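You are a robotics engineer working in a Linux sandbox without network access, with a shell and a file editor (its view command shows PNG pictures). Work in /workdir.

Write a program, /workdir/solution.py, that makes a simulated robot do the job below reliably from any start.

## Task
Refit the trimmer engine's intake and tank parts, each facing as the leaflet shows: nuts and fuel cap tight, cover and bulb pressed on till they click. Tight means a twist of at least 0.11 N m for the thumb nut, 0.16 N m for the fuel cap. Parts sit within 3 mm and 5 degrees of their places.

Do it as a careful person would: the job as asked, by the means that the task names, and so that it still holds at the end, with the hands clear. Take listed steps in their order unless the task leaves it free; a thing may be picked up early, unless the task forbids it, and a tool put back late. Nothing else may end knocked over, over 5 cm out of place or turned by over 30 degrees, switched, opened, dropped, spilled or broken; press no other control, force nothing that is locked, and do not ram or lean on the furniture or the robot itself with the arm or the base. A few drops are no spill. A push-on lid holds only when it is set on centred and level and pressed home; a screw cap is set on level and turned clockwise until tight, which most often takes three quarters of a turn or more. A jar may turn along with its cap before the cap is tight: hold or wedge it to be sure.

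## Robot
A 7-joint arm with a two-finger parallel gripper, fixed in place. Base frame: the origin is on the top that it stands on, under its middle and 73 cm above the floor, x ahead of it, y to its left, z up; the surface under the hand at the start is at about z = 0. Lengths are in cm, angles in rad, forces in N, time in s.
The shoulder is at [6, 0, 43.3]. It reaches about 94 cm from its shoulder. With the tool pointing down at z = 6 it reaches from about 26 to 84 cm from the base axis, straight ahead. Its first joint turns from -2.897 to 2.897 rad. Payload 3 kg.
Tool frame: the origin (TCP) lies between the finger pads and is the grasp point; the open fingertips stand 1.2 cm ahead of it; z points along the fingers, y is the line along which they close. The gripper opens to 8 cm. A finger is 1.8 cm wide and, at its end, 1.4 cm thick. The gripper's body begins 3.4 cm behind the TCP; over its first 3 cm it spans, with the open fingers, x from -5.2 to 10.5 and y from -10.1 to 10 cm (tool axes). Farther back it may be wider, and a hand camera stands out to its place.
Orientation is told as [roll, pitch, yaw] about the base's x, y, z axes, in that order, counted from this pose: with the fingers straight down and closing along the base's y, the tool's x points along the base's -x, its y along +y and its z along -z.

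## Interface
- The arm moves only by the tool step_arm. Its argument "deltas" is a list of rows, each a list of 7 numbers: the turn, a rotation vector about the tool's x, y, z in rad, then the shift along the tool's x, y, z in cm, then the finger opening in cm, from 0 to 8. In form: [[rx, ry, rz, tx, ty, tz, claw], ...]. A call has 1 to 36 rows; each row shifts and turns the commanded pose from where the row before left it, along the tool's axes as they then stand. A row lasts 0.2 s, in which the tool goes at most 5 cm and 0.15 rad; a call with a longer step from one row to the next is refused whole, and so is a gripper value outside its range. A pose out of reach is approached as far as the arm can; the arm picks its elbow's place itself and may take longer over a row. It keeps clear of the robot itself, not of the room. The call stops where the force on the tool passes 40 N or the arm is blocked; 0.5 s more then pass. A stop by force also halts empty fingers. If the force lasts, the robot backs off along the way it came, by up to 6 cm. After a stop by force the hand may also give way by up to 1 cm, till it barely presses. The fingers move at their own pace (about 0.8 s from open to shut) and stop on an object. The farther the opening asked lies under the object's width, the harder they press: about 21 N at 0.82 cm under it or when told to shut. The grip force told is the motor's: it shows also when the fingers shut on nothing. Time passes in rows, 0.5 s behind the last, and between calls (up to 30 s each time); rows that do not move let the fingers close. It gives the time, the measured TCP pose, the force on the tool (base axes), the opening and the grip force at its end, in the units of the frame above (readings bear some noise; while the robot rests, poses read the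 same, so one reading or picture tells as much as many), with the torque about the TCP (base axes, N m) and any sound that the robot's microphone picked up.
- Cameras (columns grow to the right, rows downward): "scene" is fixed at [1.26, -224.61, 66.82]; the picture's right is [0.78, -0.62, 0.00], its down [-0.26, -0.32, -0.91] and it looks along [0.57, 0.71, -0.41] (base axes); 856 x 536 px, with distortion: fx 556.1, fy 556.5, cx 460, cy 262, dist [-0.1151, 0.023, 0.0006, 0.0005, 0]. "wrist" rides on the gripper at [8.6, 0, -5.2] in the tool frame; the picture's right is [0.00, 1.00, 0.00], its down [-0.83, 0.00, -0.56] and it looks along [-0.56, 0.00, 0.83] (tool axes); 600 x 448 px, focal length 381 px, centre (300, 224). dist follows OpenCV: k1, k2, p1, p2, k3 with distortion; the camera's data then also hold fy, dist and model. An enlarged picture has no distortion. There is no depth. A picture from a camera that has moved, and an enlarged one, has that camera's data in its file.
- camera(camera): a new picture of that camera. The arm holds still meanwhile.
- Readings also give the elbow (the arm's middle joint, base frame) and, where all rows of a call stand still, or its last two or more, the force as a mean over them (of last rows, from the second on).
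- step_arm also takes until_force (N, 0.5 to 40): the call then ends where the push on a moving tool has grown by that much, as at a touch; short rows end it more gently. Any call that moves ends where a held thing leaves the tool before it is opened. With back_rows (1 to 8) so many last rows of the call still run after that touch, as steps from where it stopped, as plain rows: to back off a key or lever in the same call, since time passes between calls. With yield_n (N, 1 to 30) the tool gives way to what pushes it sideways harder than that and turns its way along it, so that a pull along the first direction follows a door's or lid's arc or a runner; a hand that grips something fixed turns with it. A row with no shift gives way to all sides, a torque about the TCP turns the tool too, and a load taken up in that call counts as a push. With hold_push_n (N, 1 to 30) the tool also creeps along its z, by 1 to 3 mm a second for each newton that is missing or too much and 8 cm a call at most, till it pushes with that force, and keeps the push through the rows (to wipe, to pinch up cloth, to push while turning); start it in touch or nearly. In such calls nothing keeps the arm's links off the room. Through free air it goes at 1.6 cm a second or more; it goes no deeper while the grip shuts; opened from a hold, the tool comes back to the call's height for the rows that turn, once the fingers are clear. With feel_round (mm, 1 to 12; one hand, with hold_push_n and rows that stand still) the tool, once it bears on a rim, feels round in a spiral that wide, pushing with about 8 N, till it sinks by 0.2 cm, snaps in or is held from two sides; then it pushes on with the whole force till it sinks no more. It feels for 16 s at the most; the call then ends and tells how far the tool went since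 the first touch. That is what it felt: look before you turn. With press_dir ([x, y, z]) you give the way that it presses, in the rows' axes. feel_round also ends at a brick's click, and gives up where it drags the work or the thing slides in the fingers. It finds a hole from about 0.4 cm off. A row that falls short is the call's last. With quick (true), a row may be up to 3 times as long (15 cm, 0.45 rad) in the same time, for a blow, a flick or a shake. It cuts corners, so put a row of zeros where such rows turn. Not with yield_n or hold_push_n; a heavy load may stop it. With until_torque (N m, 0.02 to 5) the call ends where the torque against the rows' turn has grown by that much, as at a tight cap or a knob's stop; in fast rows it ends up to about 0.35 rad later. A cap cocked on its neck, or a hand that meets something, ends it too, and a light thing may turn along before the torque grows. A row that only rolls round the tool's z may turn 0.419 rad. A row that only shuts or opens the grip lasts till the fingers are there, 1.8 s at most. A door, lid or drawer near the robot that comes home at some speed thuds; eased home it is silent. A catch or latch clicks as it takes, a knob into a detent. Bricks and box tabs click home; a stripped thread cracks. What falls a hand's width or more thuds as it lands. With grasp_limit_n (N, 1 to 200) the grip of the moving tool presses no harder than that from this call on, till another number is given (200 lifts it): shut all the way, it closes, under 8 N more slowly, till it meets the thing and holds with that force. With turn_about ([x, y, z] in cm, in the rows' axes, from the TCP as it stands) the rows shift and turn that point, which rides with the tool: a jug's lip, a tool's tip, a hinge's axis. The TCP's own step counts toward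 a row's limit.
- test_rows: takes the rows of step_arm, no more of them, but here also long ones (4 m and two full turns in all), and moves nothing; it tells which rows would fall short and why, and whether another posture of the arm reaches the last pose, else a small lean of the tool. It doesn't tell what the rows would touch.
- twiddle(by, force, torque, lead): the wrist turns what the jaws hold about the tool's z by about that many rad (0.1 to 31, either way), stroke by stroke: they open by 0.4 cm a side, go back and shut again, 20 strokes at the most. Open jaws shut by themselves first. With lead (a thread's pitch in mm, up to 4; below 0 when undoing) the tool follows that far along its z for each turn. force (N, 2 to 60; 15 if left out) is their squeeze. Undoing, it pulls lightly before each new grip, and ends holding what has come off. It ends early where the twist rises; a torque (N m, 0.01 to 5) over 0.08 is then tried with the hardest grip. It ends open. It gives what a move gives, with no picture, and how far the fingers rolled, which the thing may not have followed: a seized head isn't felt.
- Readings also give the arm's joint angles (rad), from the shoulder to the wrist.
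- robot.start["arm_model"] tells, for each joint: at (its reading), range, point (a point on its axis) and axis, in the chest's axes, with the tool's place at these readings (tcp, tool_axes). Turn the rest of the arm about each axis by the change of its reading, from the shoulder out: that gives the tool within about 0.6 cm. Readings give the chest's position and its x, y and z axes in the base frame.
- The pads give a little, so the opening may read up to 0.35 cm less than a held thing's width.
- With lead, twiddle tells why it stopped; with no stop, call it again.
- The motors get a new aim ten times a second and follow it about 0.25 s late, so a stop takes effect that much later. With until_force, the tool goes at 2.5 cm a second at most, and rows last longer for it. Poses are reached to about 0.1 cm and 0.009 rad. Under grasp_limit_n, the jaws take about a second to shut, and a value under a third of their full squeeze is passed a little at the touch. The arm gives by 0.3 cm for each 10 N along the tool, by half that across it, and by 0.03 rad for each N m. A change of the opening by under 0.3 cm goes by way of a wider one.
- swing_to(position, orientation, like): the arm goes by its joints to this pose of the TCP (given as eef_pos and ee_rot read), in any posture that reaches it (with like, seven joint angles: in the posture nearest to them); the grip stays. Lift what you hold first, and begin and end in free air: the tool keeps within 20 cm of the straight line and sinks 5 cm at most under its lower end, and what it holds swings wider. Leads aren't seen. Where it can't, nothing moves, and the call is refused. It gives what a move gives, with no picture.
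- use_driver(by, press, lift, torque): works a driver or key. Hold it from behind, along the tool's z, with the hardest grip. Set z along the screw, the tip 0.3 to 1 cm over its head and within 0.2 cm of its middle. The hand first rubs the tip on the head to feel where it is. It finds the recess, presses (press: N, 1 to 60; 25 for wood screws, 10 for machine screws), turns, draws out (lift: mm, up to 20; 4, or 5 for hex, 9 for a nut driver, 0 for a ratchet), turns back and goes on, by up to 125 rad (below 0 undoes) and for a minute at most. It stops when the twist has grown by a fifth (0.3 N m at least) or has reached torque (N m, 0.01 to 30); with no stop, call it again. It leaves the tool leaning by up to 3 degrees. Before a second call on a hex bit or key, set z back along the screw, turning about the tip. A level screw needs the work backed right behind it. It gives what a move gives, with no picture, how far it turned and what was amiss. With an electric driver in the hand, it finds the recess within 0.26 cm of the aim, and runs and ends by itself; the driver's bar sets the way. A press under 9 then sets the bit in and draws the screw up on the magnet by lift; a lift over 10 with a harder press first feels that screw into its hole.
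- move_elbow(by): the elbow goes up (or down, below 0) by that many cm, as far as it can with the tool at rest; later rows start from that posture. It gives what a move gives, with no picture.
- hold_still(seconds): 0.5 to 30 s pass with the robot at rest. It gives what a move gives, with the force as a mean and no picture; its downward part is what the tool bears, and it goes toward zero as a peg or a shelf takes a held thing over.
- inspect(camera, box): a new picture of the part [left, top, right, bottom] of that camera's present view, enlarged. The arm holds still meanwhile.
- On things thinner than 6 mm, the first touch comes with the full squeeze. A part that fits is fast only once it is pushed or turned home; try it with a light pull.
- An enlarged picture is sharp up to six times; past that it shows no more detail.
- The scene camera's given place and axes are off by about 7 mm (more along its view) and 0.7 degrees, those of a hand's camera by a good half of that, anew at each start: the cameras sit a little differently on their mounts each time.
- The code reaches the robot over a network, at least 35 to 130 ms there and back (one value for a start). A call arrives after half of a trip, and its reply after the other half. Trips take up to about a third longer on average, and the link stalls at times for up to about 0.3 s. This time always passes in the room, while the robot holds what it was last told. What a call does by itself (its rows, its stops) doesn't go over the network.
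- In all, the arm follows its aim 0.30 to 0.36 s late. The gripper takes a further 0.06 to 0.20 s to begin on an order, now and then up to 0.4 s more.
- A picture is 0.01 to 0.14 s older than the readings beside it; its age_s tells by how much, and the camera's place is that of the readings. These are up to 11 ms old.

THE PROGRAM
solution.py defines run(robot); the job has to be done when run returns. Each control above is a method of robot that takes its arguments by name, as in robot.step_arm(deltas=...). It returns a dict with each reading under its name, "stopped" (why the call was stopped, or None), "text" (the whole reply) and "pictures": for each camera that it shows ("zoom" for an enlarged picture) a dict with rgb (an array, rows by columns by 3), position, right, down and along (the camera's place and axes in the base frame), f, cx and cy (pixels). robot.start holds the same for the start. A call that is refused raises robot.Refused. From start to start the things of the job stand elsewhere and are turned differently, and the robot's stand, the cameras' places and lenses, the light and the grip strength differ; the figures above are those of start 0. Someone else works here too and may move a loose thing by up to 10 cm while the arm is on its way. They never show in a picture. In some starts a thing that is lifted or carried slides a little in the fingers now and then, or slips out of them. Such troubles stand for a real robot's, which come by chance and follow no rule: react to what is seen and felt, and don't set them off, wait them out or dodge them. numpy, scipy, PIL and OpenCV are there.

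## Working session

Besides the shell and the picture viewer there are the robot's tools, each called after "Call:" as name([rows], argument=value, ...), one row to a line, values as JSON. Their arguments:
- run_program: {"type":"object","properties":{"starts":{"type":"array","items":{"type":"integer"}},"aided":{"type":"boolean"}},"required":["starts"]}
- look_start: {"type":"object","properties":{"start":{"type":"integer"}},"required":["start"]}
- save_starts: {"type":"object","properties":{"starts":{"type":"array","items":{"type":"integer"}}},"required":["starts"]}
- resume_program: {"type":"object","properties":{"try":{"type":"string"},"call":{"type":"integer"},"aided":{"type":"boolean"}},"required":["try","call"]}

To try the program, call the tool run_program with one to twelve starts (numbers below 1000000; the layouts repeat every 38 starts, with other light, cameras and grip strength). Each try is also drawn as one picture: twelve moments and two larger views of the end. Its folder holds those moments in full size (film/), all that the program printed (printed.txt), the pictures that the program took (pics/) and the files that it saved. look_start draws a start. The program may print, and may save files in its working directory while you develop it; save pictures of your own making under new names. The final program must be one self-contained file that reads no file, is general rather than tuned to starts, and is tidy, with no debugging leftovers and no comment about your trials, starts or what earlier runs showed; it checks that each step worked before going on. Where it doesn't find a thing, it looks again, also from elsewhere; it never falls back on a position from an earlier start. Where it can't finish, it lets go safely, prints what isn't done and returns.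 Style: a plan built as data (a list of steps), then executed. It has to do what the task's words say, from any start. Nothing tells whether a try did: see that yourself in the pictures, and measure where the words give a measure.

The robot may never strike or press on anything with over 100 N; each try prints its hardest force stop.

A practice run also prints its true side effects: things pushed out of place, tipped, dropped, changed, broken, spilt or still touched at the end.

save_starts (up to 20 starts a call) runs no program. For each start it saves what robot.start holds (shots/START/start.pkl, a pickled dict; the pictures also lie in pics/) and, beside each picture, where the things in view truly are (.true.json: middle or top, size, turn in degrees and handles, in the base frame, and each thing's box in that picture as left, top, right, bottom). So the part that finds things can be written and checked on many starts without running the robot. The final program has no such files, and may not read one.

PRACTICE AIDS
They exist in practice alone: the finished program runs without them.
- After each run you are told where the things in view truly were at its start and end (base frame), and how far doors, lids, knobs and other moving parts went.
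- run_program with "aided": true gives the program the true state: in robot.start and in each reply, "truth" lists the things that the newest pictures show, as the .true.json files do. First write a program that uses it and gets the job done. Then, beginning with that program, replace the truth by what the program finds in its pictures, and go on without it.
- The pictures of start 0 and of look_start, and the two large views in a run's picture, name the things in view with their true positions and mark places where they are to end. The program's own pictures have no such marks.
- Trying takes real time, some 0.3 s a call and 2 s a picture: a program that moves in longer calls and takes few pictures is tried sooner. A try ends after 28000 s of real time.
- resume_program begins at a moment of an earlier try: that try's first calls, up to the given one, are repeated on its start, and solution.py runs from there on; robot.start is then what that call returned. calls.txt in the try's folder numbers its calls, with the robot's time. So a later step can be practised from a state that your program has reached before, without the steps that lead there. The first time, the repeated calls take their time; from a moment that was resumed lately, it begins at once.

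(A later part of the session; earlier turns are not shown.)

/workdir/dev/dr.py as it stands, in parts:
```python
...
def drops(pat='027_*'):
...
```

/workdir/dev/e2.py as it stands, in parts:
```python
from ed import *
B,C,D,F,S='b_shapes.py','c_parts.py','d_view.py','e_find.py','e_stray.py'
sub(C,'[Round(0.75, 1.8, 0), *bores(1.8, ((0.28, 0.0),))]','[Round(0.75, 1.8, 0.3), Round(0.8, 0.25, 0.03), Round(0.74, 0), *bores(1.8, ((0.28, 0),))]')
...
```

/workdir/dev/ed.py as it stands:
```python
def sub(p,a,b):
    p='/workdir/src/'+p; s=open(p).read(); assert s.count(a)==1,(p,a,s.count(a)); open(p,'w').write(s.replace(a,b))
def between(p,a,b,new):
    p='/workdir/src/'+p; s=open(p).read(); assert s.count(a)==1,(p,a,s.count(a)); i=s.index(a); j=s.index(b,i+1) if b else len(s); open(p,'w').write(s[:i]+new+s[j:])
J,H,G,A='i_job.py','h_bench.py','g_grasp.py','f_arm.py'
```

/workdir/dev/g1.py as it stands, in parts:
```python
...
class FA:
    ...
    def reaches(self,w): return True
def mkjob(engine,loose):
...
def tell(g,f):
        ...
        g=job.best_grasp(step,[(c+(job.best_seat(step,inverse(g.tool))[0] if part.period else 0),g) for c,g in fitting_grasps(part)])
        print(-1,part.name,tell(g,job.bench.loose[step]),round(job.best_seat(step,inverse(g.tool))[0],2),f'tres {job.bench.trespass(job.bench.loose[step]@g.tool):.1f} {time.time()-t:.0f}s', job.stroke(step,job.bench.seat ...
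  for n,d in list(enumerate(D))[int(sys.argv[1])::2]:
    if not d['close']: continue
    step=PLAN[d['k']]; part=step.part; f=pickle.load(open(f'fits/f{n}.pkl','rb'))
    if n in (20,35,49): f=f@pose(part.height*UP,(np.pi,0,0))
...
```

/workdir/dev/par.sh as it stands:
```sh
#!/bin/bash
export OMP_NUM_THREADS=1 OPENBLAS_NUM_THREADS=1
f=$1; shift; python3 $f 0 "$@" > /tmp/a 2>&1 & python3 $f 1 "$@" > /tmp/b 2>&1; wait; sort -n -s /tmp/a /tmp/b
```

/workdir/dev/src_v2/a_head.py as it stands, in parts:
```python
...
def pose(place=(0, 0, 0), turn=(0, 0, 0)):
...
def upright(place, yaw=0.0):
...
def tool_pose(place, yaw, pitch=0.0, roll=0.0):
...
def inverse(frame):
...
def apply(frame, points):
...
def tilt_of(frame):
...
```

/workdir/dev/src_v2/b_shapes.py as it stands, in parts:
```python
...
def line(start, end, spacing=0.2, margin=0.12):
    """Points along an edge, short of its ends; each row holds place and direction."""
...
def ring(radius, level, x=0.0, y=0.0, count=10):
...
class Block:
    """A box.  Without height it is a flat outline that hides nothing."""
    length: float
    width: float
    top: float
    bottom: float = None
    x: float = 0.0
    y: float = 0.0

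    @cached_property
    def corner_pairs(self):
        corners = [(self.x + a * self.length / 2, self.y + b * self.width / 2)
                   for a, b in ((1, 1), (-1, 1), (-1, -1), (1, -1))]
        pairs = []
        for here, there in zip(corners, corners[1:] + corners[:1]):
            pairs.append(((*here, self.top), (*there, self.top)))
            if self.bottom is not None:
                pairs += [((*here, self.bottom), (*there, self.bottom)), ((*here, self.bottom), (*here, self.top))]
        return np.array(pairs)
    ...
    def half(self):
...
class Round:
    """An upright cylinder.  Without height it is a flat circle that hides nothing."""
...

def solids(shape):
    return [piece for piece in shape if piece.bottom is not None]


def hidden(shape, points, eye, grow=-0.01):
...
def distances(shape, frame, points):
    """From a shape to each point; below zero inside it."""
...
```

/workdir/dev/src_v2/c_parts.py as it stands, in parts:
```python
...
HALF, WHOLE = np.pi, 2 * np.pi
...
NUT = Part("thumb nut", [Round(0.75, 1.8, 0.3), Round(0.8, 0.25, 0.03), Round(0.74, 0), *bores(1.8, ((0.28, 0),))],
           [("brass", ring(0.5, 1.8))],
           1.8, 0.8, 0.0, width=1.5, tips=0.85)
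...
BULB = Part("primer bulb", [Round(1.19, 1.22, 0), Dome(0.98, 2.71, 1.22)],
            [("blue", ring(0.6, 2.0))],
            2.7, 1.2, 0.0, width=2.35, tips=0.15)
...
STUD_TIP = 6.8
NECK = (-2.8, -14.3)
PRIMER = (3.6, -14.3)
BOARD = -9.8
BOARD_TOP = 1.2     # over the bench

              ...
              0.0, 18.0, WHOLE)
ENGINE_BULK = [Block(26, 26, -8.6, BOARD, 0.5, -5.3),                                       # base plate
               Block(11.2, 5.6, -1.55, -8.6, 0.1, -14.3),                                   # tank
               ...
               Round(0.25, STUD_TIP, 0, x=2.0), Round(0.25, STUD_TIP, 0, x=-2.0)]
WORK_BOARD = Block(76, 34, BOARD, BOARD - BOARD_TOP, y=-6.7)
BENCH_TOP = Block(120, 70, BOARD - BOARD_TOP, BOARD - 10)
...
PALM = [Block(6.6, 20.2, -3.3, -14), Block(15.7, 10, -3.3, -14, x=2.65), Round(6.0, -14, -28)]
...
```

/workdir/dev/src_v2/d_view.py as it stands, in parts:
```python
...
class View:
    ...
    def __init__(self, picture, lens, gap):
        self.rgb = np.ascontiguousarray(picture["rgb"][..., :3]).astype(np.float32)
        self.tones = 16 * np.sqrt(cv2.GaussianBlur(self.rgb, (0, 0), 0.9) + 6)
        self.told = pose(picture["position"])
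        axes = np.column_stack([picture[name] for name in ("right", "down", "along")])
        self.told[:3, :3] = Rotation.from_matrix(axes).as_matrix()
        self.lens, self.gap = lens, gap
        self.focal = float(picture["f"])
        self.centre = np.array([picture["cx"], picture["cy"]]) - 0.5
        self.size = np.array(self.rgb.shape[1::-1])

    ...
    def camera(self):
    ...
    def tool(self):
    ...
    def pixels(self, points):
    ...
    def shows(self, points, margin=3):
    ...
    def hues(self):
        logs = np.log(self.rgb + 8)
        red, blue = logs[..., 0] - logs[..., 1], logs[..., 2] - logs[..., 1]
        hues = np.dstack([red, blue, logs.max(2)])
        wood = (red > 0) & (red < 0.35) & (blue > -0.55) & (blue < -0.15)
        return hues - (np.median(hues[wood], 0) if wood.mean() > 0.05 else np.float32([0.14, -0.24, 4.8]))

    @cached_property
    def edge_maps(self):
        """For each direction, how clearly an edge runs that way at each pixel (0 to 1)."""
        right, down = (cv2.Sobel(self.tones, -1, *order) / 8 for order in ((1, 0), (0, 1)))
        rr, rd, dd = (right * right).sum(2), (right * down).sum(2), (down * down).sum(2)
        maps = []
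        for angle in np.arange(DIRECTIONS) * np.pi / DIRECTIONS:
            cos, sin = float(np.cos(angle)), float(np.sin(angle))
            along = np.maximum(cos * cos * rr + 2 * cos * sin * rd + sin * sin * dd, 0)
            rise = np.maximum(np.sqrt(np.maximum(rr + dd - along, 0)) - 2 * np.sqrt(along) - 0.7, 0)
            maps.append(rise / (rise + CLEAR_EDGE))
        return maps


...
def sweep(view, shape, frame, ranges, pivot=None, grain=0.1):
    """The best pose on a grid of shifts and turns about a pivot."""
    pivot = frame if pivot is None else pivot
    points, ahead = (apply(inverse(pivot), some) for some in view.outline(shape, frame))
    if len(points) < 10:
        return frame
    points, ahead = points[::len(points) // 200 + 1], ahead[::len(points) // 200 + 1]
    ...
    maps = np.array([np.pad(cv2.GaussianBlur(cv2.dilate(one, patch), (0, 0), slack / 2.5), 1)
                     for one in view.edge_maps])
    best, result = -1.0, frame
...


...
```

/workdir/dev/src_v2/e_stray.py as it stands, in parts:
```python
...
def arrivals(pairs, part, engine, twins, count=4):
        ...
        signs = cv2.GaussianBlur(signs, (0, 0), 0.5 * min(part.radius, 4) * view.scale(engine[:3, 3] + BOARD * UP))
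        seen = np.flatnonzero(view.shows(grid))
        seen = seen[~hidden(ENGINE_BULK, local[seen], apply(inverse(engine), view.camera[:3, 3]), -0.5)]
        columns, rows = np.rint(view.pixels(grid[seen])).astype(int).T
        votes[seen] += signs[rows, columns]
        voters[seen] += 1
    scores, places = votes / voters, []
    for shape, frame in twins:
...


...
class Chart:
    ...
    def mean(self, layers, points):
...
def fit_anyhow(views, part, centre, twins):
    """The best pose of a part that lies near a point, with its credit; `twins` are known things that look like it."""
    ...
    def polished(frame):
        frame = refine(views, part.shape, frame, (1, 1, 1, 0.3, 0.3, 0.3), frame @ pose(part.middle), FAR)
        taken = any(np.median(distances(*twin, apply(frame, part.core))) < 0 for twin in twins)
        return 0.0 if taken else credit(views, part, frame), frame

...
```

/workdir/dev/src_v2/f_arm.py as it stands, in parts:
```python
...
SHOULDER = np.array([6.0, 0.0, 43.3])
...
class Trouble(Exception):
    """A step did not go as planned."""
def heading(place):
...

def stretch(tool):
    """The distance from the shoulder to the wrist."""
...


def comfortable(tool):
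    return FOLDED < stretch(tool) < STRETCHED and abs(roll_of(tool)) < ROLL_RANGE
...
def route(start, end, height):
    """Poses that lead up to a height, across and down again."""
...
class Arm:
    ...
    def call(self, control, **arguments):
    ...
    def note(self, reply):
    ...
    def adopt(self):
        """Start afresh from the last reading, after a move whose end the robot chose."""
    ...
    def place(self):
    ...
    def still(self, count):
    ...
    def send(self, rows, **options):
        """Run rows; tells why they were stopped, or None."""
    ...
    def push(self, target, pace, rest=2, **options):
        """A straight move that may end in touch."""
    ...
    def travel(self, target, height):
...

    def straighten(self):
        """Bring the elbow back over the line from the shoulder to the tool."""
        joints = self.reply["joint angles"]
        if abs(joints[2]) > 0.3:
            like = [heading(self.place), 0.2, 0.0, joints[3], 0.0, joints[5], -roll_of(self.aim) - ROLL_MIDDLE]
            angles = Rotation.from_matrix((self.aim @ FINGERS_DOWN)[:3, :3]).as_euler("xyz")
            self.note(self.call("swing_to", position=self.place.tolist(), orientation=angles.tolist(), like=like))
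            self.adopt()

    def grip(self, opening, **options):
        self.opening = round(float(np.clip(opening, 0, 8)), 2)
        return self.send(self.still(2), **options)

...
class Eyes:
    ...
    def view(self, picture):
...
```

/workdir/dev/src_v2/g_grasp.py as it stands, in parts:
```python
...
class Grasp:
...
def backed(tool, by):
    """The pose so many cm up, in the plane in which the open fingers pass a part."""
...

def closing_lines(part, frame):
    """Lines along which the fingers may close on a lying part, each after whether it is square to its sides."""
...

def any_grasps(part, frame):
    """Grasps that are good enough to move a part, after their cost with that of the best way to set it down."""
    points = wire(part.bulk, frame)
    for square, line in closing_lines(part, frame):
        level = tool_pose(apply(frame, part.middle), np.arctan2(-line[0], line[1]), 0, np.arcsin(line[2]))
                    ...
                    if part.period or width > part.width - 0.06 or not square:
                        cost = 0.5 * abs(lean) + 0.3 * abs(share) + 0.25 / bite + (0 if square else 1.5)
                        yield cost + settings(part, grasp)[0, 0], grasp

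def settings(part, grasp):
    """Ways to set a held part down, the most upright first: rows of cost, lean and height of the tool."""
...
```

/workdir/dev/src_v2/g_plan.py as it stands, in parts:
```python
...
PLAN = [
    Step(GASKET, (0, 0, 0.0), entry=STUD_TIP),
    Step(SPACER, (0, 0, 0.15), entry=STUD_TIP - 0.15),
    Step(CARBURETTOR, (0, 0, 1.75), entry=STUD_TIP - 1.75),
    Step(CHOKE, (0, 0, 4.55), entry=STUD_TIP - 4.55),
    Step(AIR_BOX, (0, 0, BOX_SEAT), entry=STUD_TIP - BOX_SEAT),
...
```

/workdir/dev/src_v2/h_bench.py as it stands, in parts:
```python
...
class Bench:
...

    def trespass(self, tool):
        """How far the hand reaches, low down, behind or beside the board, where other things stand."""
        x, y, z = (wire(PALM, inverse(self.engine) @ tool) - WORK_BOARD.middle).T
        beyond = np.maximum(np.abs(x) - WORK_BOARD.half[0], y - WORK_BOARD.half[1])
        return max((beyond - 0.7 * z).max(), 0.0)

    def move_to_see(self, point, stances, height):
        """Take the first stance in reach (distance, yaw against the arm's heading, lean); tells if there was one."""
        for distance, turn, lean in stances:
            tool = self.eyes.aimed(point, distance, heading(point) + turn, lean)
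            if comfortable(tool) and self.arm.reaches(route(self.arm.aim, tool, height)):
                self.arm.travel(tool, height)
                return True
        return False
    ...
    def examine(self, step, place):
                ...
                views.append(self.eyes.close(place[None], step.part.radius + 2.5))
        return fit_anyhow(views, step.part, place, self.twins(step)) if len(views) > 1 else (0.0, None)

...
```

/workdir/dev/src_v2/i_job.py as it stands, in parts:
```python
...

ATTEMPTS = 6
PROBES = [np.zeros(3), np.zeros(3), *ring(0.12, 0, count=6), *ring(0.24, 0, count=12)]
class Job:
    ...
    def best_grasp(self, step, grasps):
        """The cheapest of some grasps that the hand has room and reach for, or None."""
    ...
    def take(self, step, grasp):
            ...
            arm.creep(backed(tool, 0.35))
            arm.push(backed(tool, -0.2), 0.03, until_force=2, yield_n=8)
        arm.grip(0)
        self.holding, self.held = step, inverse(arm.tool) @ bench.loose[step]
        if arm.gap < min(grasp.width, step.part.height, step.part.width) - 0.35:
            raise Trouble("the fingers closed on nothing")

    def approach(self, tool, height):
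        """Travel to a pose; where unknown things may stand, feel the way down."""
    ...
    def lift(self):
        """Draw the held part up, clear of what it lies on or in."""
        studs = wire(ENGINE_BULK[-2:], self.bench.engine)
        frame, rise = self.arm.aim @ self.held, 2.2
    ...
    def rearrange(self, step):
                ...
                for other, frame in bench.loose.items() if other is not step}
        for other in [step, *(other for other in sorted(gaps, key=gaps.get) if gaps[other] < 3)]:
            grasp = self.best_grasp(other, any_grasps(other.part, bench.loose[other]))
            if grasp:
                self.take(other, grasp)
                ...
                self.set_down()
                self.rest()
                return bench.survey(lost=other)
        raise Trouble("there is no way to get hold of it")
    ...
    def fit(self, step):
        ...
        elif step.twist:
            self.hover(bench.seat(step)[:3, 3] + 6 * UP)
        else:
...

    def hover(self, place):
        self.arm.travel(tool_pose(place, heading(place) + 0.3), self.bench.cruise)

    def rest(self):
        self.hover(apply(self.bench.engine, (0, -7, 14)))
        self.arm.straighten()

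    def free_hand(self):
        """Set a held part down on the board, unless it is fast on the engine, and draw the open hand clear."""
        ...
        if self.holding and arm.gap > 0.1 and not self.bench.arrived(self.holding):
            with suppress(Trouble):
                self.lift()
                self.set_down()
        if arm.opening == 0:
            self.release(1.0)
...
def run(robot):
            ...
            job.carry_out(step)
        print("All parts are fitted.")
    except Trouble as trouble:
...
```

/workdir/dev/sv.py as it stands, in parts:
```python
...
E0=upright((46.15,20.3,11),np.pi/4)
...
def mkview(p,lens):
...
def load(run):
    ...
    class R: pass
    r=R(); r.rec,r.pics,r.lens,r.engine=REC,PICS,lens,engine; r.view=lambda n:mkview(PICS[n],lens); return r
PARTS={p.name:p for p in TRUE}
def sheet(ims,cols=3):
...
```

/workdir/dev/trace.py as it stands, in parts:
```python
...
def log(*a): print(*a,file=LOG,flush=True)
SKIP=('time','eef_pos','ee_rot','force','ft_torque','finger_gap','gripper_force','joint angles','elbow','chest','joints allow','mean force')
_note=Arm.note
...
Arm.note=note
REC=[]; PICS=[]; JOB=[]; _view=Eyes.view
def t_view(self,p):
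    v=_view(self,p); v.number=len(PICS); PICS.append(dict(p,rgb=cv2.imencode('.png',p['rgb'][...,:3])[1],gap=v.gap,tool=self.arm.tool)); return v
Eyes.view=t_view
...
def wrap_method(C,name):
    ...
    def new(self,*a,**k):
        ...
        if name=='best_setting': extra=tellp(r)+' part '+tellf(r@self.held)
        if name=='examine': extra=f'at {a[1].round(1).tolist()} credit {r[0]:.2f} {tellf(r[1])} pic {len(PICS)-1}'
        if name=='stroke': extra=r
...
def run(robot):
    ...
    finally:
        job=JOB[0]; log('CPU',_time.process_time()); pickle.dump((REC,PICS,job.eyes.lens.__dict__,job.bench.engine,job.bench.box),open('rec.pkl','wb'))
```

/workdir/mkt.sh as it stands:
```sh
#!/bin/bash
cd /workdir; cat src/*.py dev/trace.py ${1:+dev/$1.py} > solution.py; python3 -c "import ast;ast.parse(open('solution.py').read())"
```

View /workdir/pics/m.png

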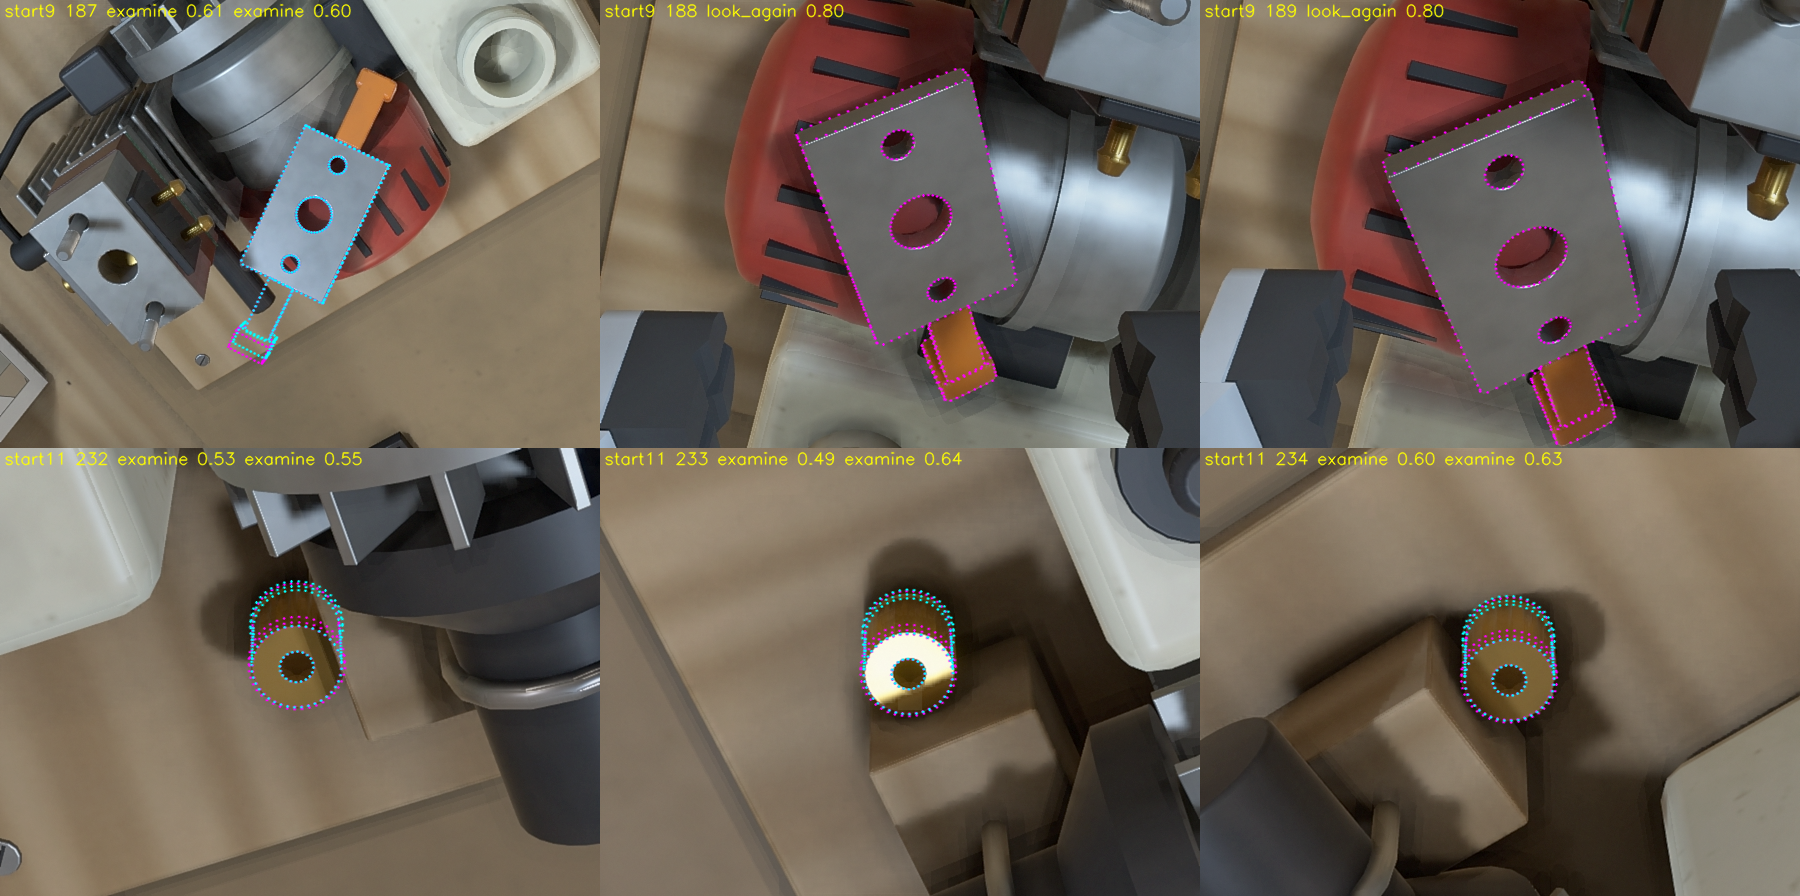

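```bash
cd /workdir/dev && cat > /tmp/e.py <<'EOF'
from ed import *
sub('b_shapes.py','''def solids(shape):''','''class Barrel(Round):
    """A cylinder on its side, never drawn: what are x, y and z to an upright one are y, z and x to it."""

    @cached_property
    def wire(self):
        return np.roll(super().wire, 1, -1)

    def hides(self, points, eye, grow):
        return super().hides(np.roll(points, -1, -1), np.roll(eye, -1), grow)

    def distance(self, points):
        return super().distance(np.roll(points, -1, -1))


def solids(shape):''')
between('c_parts.py','ENGINE_BULK = [','WORK_BOARD =','''STUDS = [Round(0.25, STUD_TIP, 0, x=x) for x in (-2.0, 2.0)]
ENGINE_BULK = [Block(26, 26, -8.6, BOARD, 0.5, -5.3),                                       # base plate
               Block(11.2, 5.6, -1.55, -8.6, 0.1, -14.3),                                   # tank
               Round(1.6, 0.22, -1.55, *NECK), Round(1.19, -0.18, -1.55, *PRIMER),
               Block(5, 1.5, -3, -8.6, 0, -10.8),                                           # its bracket
               Barrel(4.15, -2.9, -7.5, *CRANK), Barrel(3.3, 2.8, -2.9, *CRANK),            # shroud, crankcase
               Barrel(3.7, 5.3, 2.8, *CRANK), Barrel(2.8, 7.2, 5.3, *CRANK),                # flywheel, clutch
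               Barrel(2.0, 8.2, 7.2, *CRANK), Barrel(1.5, 11.8, 8.2, *CRANK),               # shaft
               Block(2.4, 6.0, -5.2, -8.6, 9.5, CRANK[0]),                                  # its cradle
               Block(8.4, 8.3, 0, -8.6, 0.8, 0.6),                                          # cylinder
               Block(4.5, 1.4, -2, -8.6, -5.3, -0.7), Block(2, 3, -3, -8.6, 0, 5.8),        # starter grip, plug
               *STUDS]
''')
sub('c_parts.py','''BOARD = -9.8
''','''CRANK = (-6.6, -4.3)    # y and z of the crankshaft
BOARD = -9.8
''')
sub('c_parts.py','BOARD_TOP = 1.2     # over','BOARD_TOP = 1.2         # over')
sub(J,'ENGINE_BULK[-2:]','STUDS')
# memory
sub('d_view.py','''np.ascontiguousarray(picture["rgb"][..., :3]).astype(np.float32)
        self.tones = 16 * np.sqrt(cv2.GaussianBlur(self.rgb, (0, 0), 0.9) + 6)''','''np.ascontiguousarray(picture["rgb"][..., :3])
        self.tones = 16 * np.sqrt(cv2.GaussianBlur(np.float32(self.rgb), (0, 0), 0.9) + 6)''')
sub('d_view.py','np.log(self.rgb + 8)','np.log(np.float32(self.rgb) + 8)')
sub('d_view.py','''    @cached_property
    def edge_maps''','''    def edge_maps''')
sub('d_view.py','view.edge_maps]','view.edge_maps()]')
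sub('e_stray.py','view.edge_maps]','view.edge_maps()]')
sub('e_stray.py','''        seen = np.flatnonzero(view.shows(grid))
        seen = seen[~hidden(ENGINE_BULK, local[seen], apply(inverse(engine), view.camera[:3, 3]), -0.5)]
        columns, rows = np.rint(view.pixels(grid[seen])).astype(int).T
        votes[seen] += signs[rows, columns]
        voters[seen] += 1
''','''        for some in np.array_split(np.arange(len(grid)), 20):
            seen = some[view.shows(grid[some])]
            seen = seen[~hidden(ENGINE_BULK, local[seen], apply(inverse(engine), view.camera[:3, 3]), -0.5)]
            columns, rows = np.rint(view.pixels(grid[seen])).astype(int).T
            votes[seen] += signs[rows, columns]
            voters[seen] += 1
''')
EOF
PYTHONPATH=. python3 /tmp/e.py; cat > e3.py <<'EOF'
from sv import *
r=load('030_start11')
def draw(n):
    v=r.view(n); im=(255*(v.rgb/255)**.7).astype(np.uint8); eye=apply(inverse(r.engine),v.camera[:3,3])
    P=np.vstack([np.vstack([np.roll(ring(p.radius,l,p.x,p.y,90),1,-1) for l in (p.top,p.bottom)]) if isinstance(p,Barrel) else p.wire for p in ENGINE_BULK]); P=P[~hidden(ENGINE_BULK,P,eye,-.03)]
    for u in v.pixels(apply(r.engine,P)): cv2.circle(im,tuple((u*16).astype(int)),14,(0,255,255),-1,cv2.LINE_AA,4)
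    return im
sheet([draw(int(n)) for n in sys.argv[1:]])
EOF
python3 e3.py 230 231 232 233 234 596
```

```text
(no output)
```

View /workdir/pics/m.png

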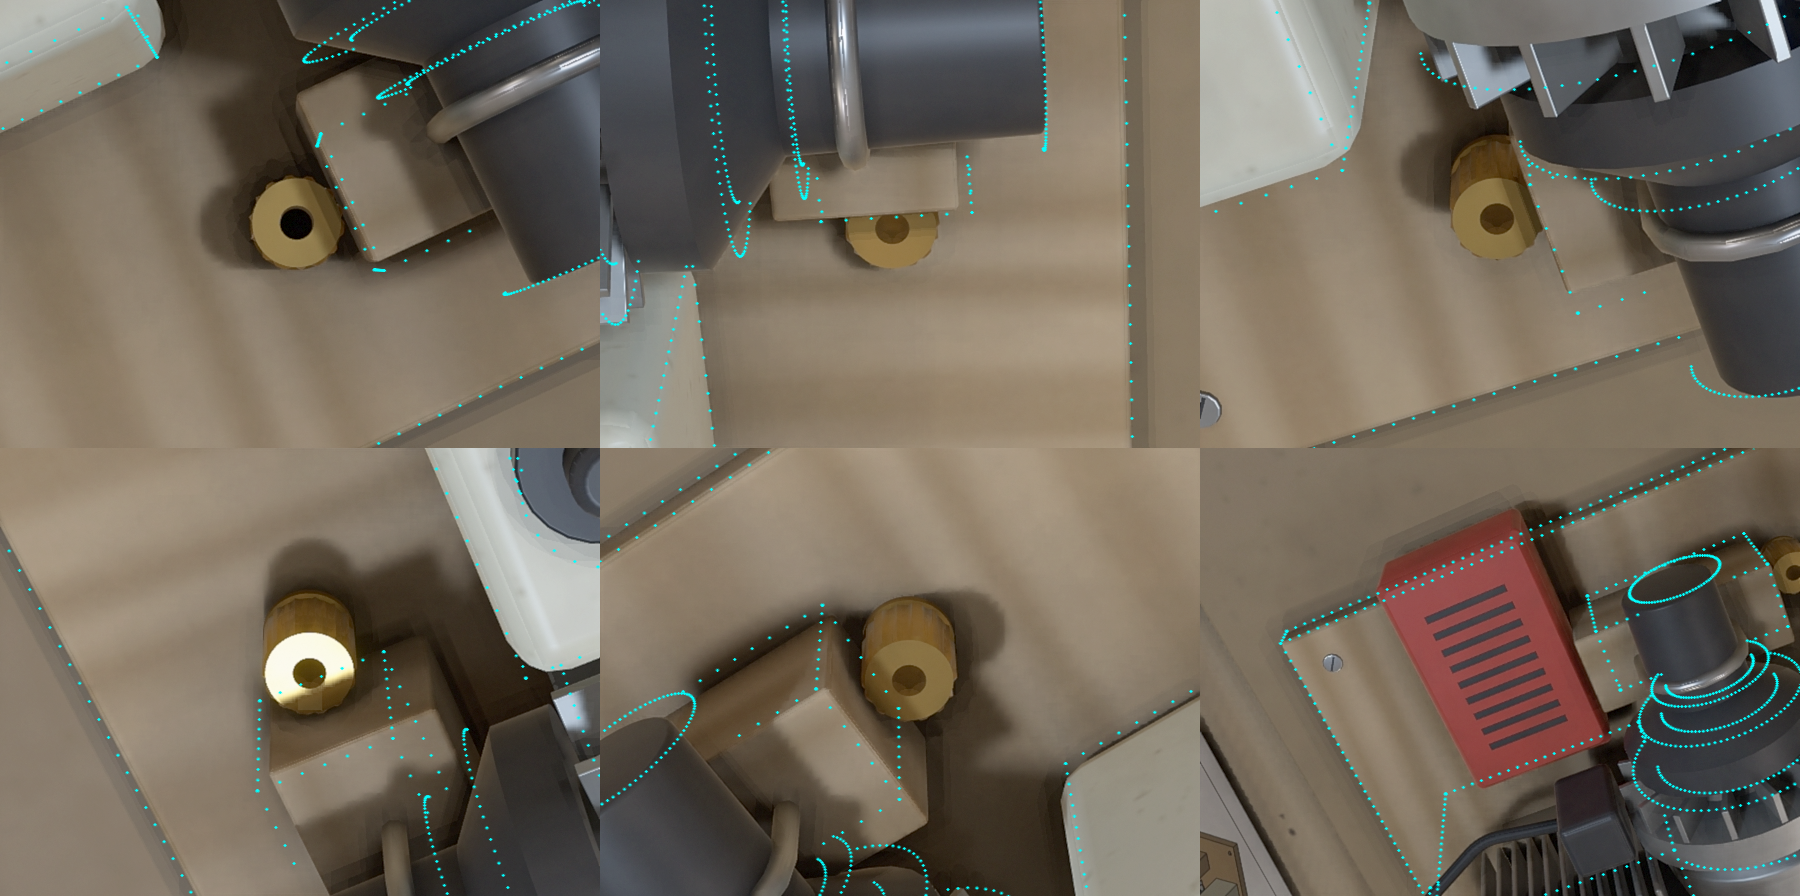

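```bash
cd /workdir/dev && cat > /tmp/e.py <<'EOF'
from ed import *
sub('c_parts.py','Block(2.4, 6.0, -5.2, -8.6, 9.5, CRANK[0])','Block(3.0, 6.0, -5.2, -8.6, 9.0, CRANK[0])')
between(G,'def closing_lines','def any_grasps','''def closing_lines(part, frame, slope):
    """Lines along which the fingers may close on a lying part, each after whether it is square to its sides."""
    if slope:
        return [(False, line) for side in (1, -1) for line in ring(np.cos(slope), side * np.sin(slope), count=24)]
    if part.period:
        lines = np.vstack([np.eye(3), -np.eye(3)])
    else:
        lines = apply(upright((0, 0, 0), np.arctan2(frame[2, 1], frame[2, 0])), ring(1, 0, count=24))
    square = [line for line in lines @ frame[:3, :3].T if abs(line[2]) < 0.65]
    skew = [line for line in ring(1, 0, count=24) if all(line @ other < 0.995 for other in square)]
    return [(True, line) for line in square] + [(False, line) for line in skew]


''')
sub(G,'def any_grasps(part, frame):','def any_grasps(part, frame, slope):')
sub(G,'in closing_lines(part, frame):','in closing_lines(part, frame, slope):')
sub(G,'0.5 * abs(lean) + 0.3 * abs(share) +','0.5 * abs(lean) + 0.12 * aside ** 2 +')
sub(J,'''        for other in [step, *(other for other in sorted(gaps, key=gaps.get) if gaps[other] < 3)]:
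            grasp = self.best_grasp(other, any_grasps(other.part, bench.loose[other]))
''','''        neighbours = [other for other in sorted(gaps, key=gaps.get) if gaps[other] < 3]
        for slope, other in product((0, 0.3, 0.6), [step, *neighbours]):
            grasp = self.best_grasp(other, any_grasps(other.part, bench.loose[other], slope))
''')
sub(J,'''            arm.push(backed(tool, -0.2), 0.03, until_force=2, yield_n=8)
        arm.grip(0)
''','''            arm.push(backed(tool, -0.2), 0.03, until_force=2, yield_n=8)
            arm.grip(0, rest=10, grasp_limit_n=7, yield_n=4)
        arm.grip(0, grasp_limit_n=200)
''')
sub(A,'''    def grip(self, opening, **options):''','''    def grip(self, opening, rest=2, **options):''')
sub(A,'self.send(self.still(2), **options)','self.send(self.still(rest), **options)')
between(A,'def stretch','def comfortable','''def wrist(tool):
    """Where the forearm ends."""
    flange = tool[:3, 3] - 20.7 * tool[:3, 2]
    inward = tool[:3, :2] @ ((SHOULDER - flange) @ tool[:3, :2])
    return flange + 8.8 * inward / np.linalg.norm(inward)


def stretch(tool):
    return float(np.linalg.norm(wrist(tool) - SHOULDER))


''')
between(H,'    def trespass','    def move_to_see','''    def trespass(self, tool):
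        """How far hand and wrist reach, low down, behind or beside the board, where other things stand."""
        points = np.vstack([wire(PALM, tool), wrist(tool) + ring(8, -4)])
        x, y, z = (apply(inverse(self.engine), points) - WORK_BOARD.middle).T
        beyond = np.maximum(np.abs(x) - WORK_BOARD.half[0] - 0.7 * z, y - WORK_BOARD.half[1] - 0.4 * z)
        return float(np.minimum(beyond, 28 - z).max(initial=0))

''')
sub(H,'''            if comfortable(tool) and self.arm.reaches(route(self.arm.aim, tool, height)):
                self.arm.travel(tool, height)
''','''            if self.engine is not None and self.trespass(tool):
                continue
            if comfortable(tool) and self.arm.reaches(route(self.arm.aim, tool, height)):
                self.arm.travel(tool, height)
                if tool[2, 3] > height + 2:
                    self.arm.straighten(0.5)
''')
sub(A,'''    def straighten(self):
        """Bring the elbow back over the line from the shoulder to the tool."""
        joints = self.reply["joint angles"]
        if abs(joints[2]) > 0.3:''','''    def straighten(self, slack):
        """Bring the elbow back over the line from the shoulder to the tool."""
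        joints = self.reply["joint angles"]
        if abs(joints[2]) > slack:''')
sub(A,'''            self.note(self.call("swing_to", position=self.place.tolist(), orientation=angles.tolist(), like=like))
            self.adopt()
''','''            with suppress(Trouble):
                self.note(self.call("swing_to", position=self.place.tolist(), orientation=angles.tolist(), like=like))
                self.adopt()
''')
sub(J,'self.arm.straighten()','self.arm.straighten(0.3)')
sub(H,'''        return fit_anyhow(views''','''        self.rest()
        return fit_anyhow(views''')
between(J,'    def hover','    def free_hand','')
sub(H,'''    def move_to_see''','''    def hover(self, place):
        self.arm.travel(tool_pose(place, heading(place) + 0.3), self.cruise)

    def rest(self, height=16):
        self.hover(apply(self.engine, (0, -7, height)))
        self.arm.straighten(0.3)

    def move_to_see''')
s=open('/workdir/src/i_job.py').read().replace('self.rest()','self.bench.rest()').replace('self.hover(','bench.hover(').replace('''                self.bench.rest()
                return bench.survey''','''                bench.rest()
                return bench.survey''').replace('''        print("All parts''','''        job.bench.rest(25)
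        print("All parts''')
open('/workdir/src/i_job.py','w').write(s)
EOF
PYTHONPATH=. python3 /tmp/e.py; cat > g2.py <<'EOF'
from g1 import *
D=list(drops()); C=[]
for n,d in enumerate(D):
    if d['close'] and d['part'] in (NUT,BULB):
        f=pickle.load(open(f'fits/f{n}.pkl','rb')); c=apply(inverse(E0),f[:3,3])
        if abs(c[0])<13: C.append((PLAN[d['k']],f))
C.append((PLAN[6],upright((60.23,19.48,2.4))))
for step,f in C[int(sys.argv[1])::2]:
    job=mkjob(E0,{step:f}); t=time.time(); job.bench.done=PLAN[:PLAN.index(step)]
    for slope in (0,.3,.6):
        g=job.best_grasp(step,any_grasps(step.part,f,slope))
        if g: break
    print(step.part.name,apply(inverse(E0)@f,step.part.middle).round(1),round(np.degrees(tilt_of(f))),slope,g and tell(g,f),f'{time.time()-t:.0f}s')
EOF
./par.sh g2.py; python3 - <<'EOF'
from dr import *
for n,d in enumerate(drops()):
    if not d['close']: print(n,d['run'],d['part'].name,d['truth'] and d['truth']['centre'])
EOF
grep -h DROP ../runs/027_*/log.txt | grep '\[\]$' | cut -c1-100
```

```text
thumb nut [ 2.7 -3.7 -0.8] 49 0 w1.6 p1.6 yaw-1.4 roll0.19 lean0.70 9s
thumb nut [11.6 -9.6 -7.7] 2 0 w1.6 p1.6 yaw-3.6 roll0.01 lean-0.20 9s
primer bulb [  3.6 -14.3   0.5] 0 0 w2.4 p1.6 yaw-0.2 roll-0.01 lean-0.00 4s
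thumb nut [ 11.5 -10.7  -7.7] 1 0 w1.6 p1.6 yaw-3.5 roll0.01 lean-0.20 10s
primer bulb [  8.8 -11.9  -7.2] 1 0.6 None 47s
thumb nut [  9.4 -10.5  -7.7] 0 0.6 None 51s
11 027_start11 primer bulb [84.7, 40.0, 1.4]
19 027_start15 thumb nut [141.7, -63.7, -72.1]
```

```bash
cd /workdir/dev && cat > /tmp/e.py <<'EOF'
from ed import *
sub(G,'''def closing_lines(part, frame, slope):''','''def closing_lines(part, frame):''')
sub(G,'''    if slope:
        return [(False, line) for side in (1, -1) for line in ring(np.cos(slope), side * np.sin(slope), count=24)]
''','')
sub(G,'def any_grasps(part, frame, slope):','def any_grasps(part, frame):')
sub(G,'in closing_lines(part, frame, slope):','in closing_lines(part, frame):')
sub(G,'''def settings(''','''def raking_grasps(part, frame):
    """Grasps in which one finger of the wide open hand reaches behind a part, to rake it out of a corner."""
    points = wire(part.bulk, frame)
    for yaw, lean, roll in product(np.arange(0, WHOLE, np.pi / 12), np.arange(-0.9, 1, 0.3), np.arange(-0.6, 0.7, 0.2)):
        tool = tool_pose(apply(frame, part.middle), yaw, lean, roll)
        local, side = apply(inverse(tool), points), -np.sign(tool[2, 1] + 1e-3)
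        _, across, along = (local[np.abs(local[:, 0]) < 0.65] * (1, side, 1)).T
        touch = along[across > across.max() - 0.3].min()
        for bite in (1.2, 0.6):
            place = (0, side * (across.max() - 3.75), touch + bite - 1.2)
            yield 0.5 * abs(lean) + 2 * abs(roll) + 0.5 / bite, Grasp(inverse(frame) @ tool @ pose(place), 7.5)


def settings(''')
sub(J,'''        for slope, other in product((0, 0.3, 0.6), [step, *neighbours]):
            grasp = self.best_grasp(other, any_grasps(other.part, bench.loose[other], slope))
''','''        for grasps, other in product((any_grasps, raking_grasps), [step, *neighbours]):
            grasp = self.best_grasp(other, grasps(other.part, bench.loose[other]))
''')
sub(J,'''        self.holding, self.held = step, inverse(arm.tool) @ bench.loose[step]
''','''        self.holding, self.held = step, inverse(arm.tool) @ bench.loose[step]
        if grasp.width > 2 * step.part.radius + 1:
            self.held[1, 3] -= apply(self.held, step.part.middle)[1]
''')
EOF
PYTHONPATH=. python3 /tmp/e.py; sed -i 's/for slope in (0,.3,.6):/for slope in (any_grasps,raking_grasps):/; s/any_grasps(step.part,f,slope)/slope(step.part,f)/; s/,slope,g and/,slope.__name__,g and/' g2.py; ./par.sh g2.py
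```

```text
thumb nut [ 2.7 -3.7 -0.8] 49 any_grasps w1.6 p1.6 yaw-1.4 roll0.19 lean0.70 9s
thumb nut [11.6 -9.6 -7.7] 2 any_grasps w1.6 p1.6 yaw-3.6 roll0.01 lean-0.20 10s
primer bulb [  3.6 -14.3   0.5] 0 any_grasps w2.4 p1.6 yaw-0.2 roll-0.01 lean-0.00 4s
thumb nut [ 11.5 -10.7  -7.7] 1 any_grasps w1.6 p1.6 yaw-3.5 roll0.01 lean-0.20 10s
primer bulb [  8.8 -11.9  -7.2] 1 raking_grasps None 22s
thumb nut [  9.4 -10.5  -7.7] 0 raking_grasps w7.5 p1.6 yaw-0.5 roll-0.00 lean0.60 24s
```

```bash
cd /workdir/dev && cat > /tmp/e.py <<'EOF'
from ed import *
between(J,'''        if grasp.width > 2 * step.part.radius + 1:''','''    def approach''','''        if arm.gap < 0.1:
            raise Trouble("the fingers closed on nothing")
        if arm.gap < grasp.width - 2:
            self.held[1, 3] -= apply(self.held, step.part.middle)[1]

''')
sub(J,'ATTEMPTS = 6','ATTEMPTS = 8')
sub('e_stray.py','np.median(distances(*twin, apply(frame, part.core))) < 0','np.mean(distances(*twin, apply(frame, part.core)) < 0) > 0.15')
s=open('trace.py').read()
s=s.replace("PICS.append(dict(p,rgb=cv2.imencode('.png',p['rgb'][...,:3])[1],gap=v.gap,tool=self.arm.tool))","PICS.append(PF.tell()); pickle.dump(dict(p,rgb=cv2.imencode('.png',p['rgb'][...,:3])[1],gap=v.gap,tool=self.arm.tool),PF); PF.flush()").replace("REC=[]; PICS=[]","PF=open('pics.pkl','wb'); REC=[]; PICS=[]").replace("log('CPU',_time.process_time())","log('CPU',_time.process_time(),'MB',__import__('resource').getrusage(0).ru_maxrss//1024)").replace("'mean force')","'mean force','stops so far')")
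s=s.replace("        if name=='examine': extra","        if name=='examine' and r[1] is not None: REC.extend(('found',what,len(PICS)-n,r[0],r[1]) for n in range(1,6) for _ in (0,1))\n        if name=='examine': extra")
open('trace.py','w').write(s)
s=open('sv.py').read()
s=s.replace("r.view=lambda n:mkview(PICS[n],lens); return r","r.view=lambda n:mkview(pic(run,PICS[n]),lens); return r\ndef pic(run,p):\n    if isinstance(p,dict): return p\n    f=open(f'/workdir/runs/{run}/pics.pkl','rb'); f.seek(p); return pickle.load(f)")
open('sv.py','w').write(s)
EOF
PYTHONPATH=. python3 /tmp/e.py; ./par.sh g1.py | cut -c1-110 | awk 'NR<=12 || /NONE|Error|MOVE/' ; ./par.sh f3.py | awk '{d=$(NF-2)-$(NF-1); if (d>4||d<-4||$(NF-4)>0.3) print}'
```

```text
-1 intake gasket w3.2 p1.6 yaw0.0 roll0.00 lean0.00 0.0 tres 0.0 0s 
-1 spacer block w3.2 p1.6 yaw0.0 roll0.00 lean0.00 0.0 tres 0.0 0s 
-1 carburettor w5.4 p1.6 yaw-1.6 roll0.00 lean0.00 0.05 tres 0.0 0s 
-1 choke plate w3.4 p1.6 yaw0.0 roll0.00 lean0.00 0.0 tres 0.0 0s 
-1 air box w5.4 p1.6 yaw0.0 roll-0.00 lean0.30 0.0 tres 1.4 0s 
-1 thumb nut w1.5 p1.6 yaw-0.3 roll0.00 lean0.00 0.0 tres 0.0 0s (np.float64(3.666426798081879), 24)
-1 thumb nut w1.5 p1.6 yaw-0.3 roll0.00 lean0.00 0.0 tres 0.0 0s (np.float64(3.6386413013557766), 24)
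-1 air filter w4.1 p1.6 yaw0.0 roll0.00 lean0.00 0.0 tres 0.0 0s 
-1 filter cover w5.4 p1.6 yaw0.0 roll0.00 lean0.00 0.0 tres 0.0 0s 
-1 fuel strainer w3.0 p1.6 yaw-0.5 roll-0.00 lean-0.50 0.02 tres 0.0 0s 
-1 primer bulb w2.4 p1.6 yaw-0.3 roll0.00 lean-0.20 0.02 tres 0.0 0s 
-1 fuel cap w4.2 p1.6 yaw-0.3 roll0.00 lean-0.40 0.14 tres 0.0 0s (np.float64(3.3534018382579274), 17)
0 mer bulb 130 MOVE w2.4 p1.6 yaw1.1 roll0.00 lean-0.40 -> tilt 58  yaw-2.0 roll-0.00 lean0.85 at [-17.   2.] 
3 humb nut 49 MOVE w1.6 p1.6 yaw-1.5 roll-0.00 lean0.80 -> tilt 0  yaw0.0 roll0.00 lean-0.05 at [ 24. -16.] 9s
6 air box 162 MOVE w5.4 p1.6 yaw-1.8 roll0.08 lean-0.50 -> tilt 88  yaw0.4 roll-0.00 lean1.40 at [-32.  -4.] 2
10 ke plate 1 MOVE w3.4 p1.6 yaw-0.2 roll-0.01 lean-0.00 -> tilt 0  yaw0.0 roll0.00 lean0.00 at [ 24. -10.] 2s
12 humb nut 1 MOVE w1.6 p1.6 yaw-3.5 roll0.01 lean-0.20 -> tilt 1  yaw-0.4 roll0.00 lean-0.20 at [-17. -17.] 1
13 strainer 179 MOVE w3.1 p1.6 yaw-1.8 roll-0.01 lean1.00 -> tilt 96  yaw1.2 roll-0.00 lean-0.45 at [ 19. -16.
18 burettor 23 MOVE w5.8 p1.6 yaw-1.0 roll-0.26 lean-0.00 -> tilt 0  yaw-2.7 roll-0.00 lean0.30 at [-32. -10.]
21 e gasket 0 MOVE w3.2 p1.6 yaw0.0 roll-0.00 lean-0.30 -> tilt 6  yaw0.0 roll-0.00 lean-0.20 at [-20.   1.] 3
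27 humb nut 2 MOVE w1.6 p1.6 yaw-0.4 roll-0.01 lean0.30 -> tilt 1  yaw-0.4 roll0.00 lean0.30 at [-18. -12.] 18
28 humb nut 91 MOVE w1.5 p1.6 yaw1.6 roll-0.00 lean-0.50 -> tilt 13  yaw-1.6 roll-0.00 lean0.85 at [-18.  -8.]
31 mer bulb 1 NONE 18s
32 air box 180 MOVE w5.4 p1.6 yaw-0.2 roll-0.00 lean-0.50 -> tilt 66  yaw0.4 roll0.00 lean1.50 at [-32.   3.] 
34 air box 163 MOVE w5.4 p1.6 yaw0.8 roll-0.20 lean0.80 -> tilt 95  yaw-3.5 roll0.00 lean-0.90 at [-26.   2.] 
36 ke plate 169 MOVE w3.4 p1.6 yaw0.2 roll-0.03 lean-0.40 -> tilt 69  yaw0.4 roll-0.00 lean1.35 at [-30.   2.]
37 mer bulb 103 MOVE w2.4 p1.6 yaw-0.5 roll0.00 lean-0.40 -> tilt 29  yaw1.2 roll-0.00 lean0.90 at [ 22. -14.]
43 ke plate 178 MOVE w3.4 p1.6 yaw-0.6 roll0.02 lean-0.30 -> tilt 79  yaw-1.2 roll-0.00 lean1.50 at [-17. -17.
44 burettor 0 MOVE w5.8 p1.6 yaw0.0 roll-0.00 lean-0.00 -> tilt 0  yaw0.0 roll0.00 lean0.00 at [-32. -10.] 2s
45 r filter 0 MOVE w7.5 p1.6 yaw-0.1 roll-0.00 lean-0.00 -> tilt 0  yaw-1.2 roll0.00 lean0.00 at [ 22. -10.] 2
46 e gasket 0 MOVE w3.2 p1.6 yaw0.0 roll-0.00 lean-0.30 -> tilt 6  yaw0.0 roll-0.00 lean-0.20 at [ 25. -11.] 2
7 humb nut 0 25.3 0.0 err 27.0 tilt 135 0 8s
17 burettor 0 1.0 0.68 err 0.0 tilt 52 129 30s
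18 burettor 0 1.2 0.72 err 0.1 tilt 23 157 28s
25 burettor 1 1.6 0.75 err 0.1 tilt 0 180 17s
33 r filter 0 1.2 0.84 err 0.1 tilt 13 167 17s
38 burettor 0 1.0 0.77 err 0.1 tilt 25 155 19s
45 r filter 0 1.2 0.78 err 0.1 tilt 0 180 16s
```

```bash
cd /workdir; ./mkt.sh fumble
```

```text
(no output)
```

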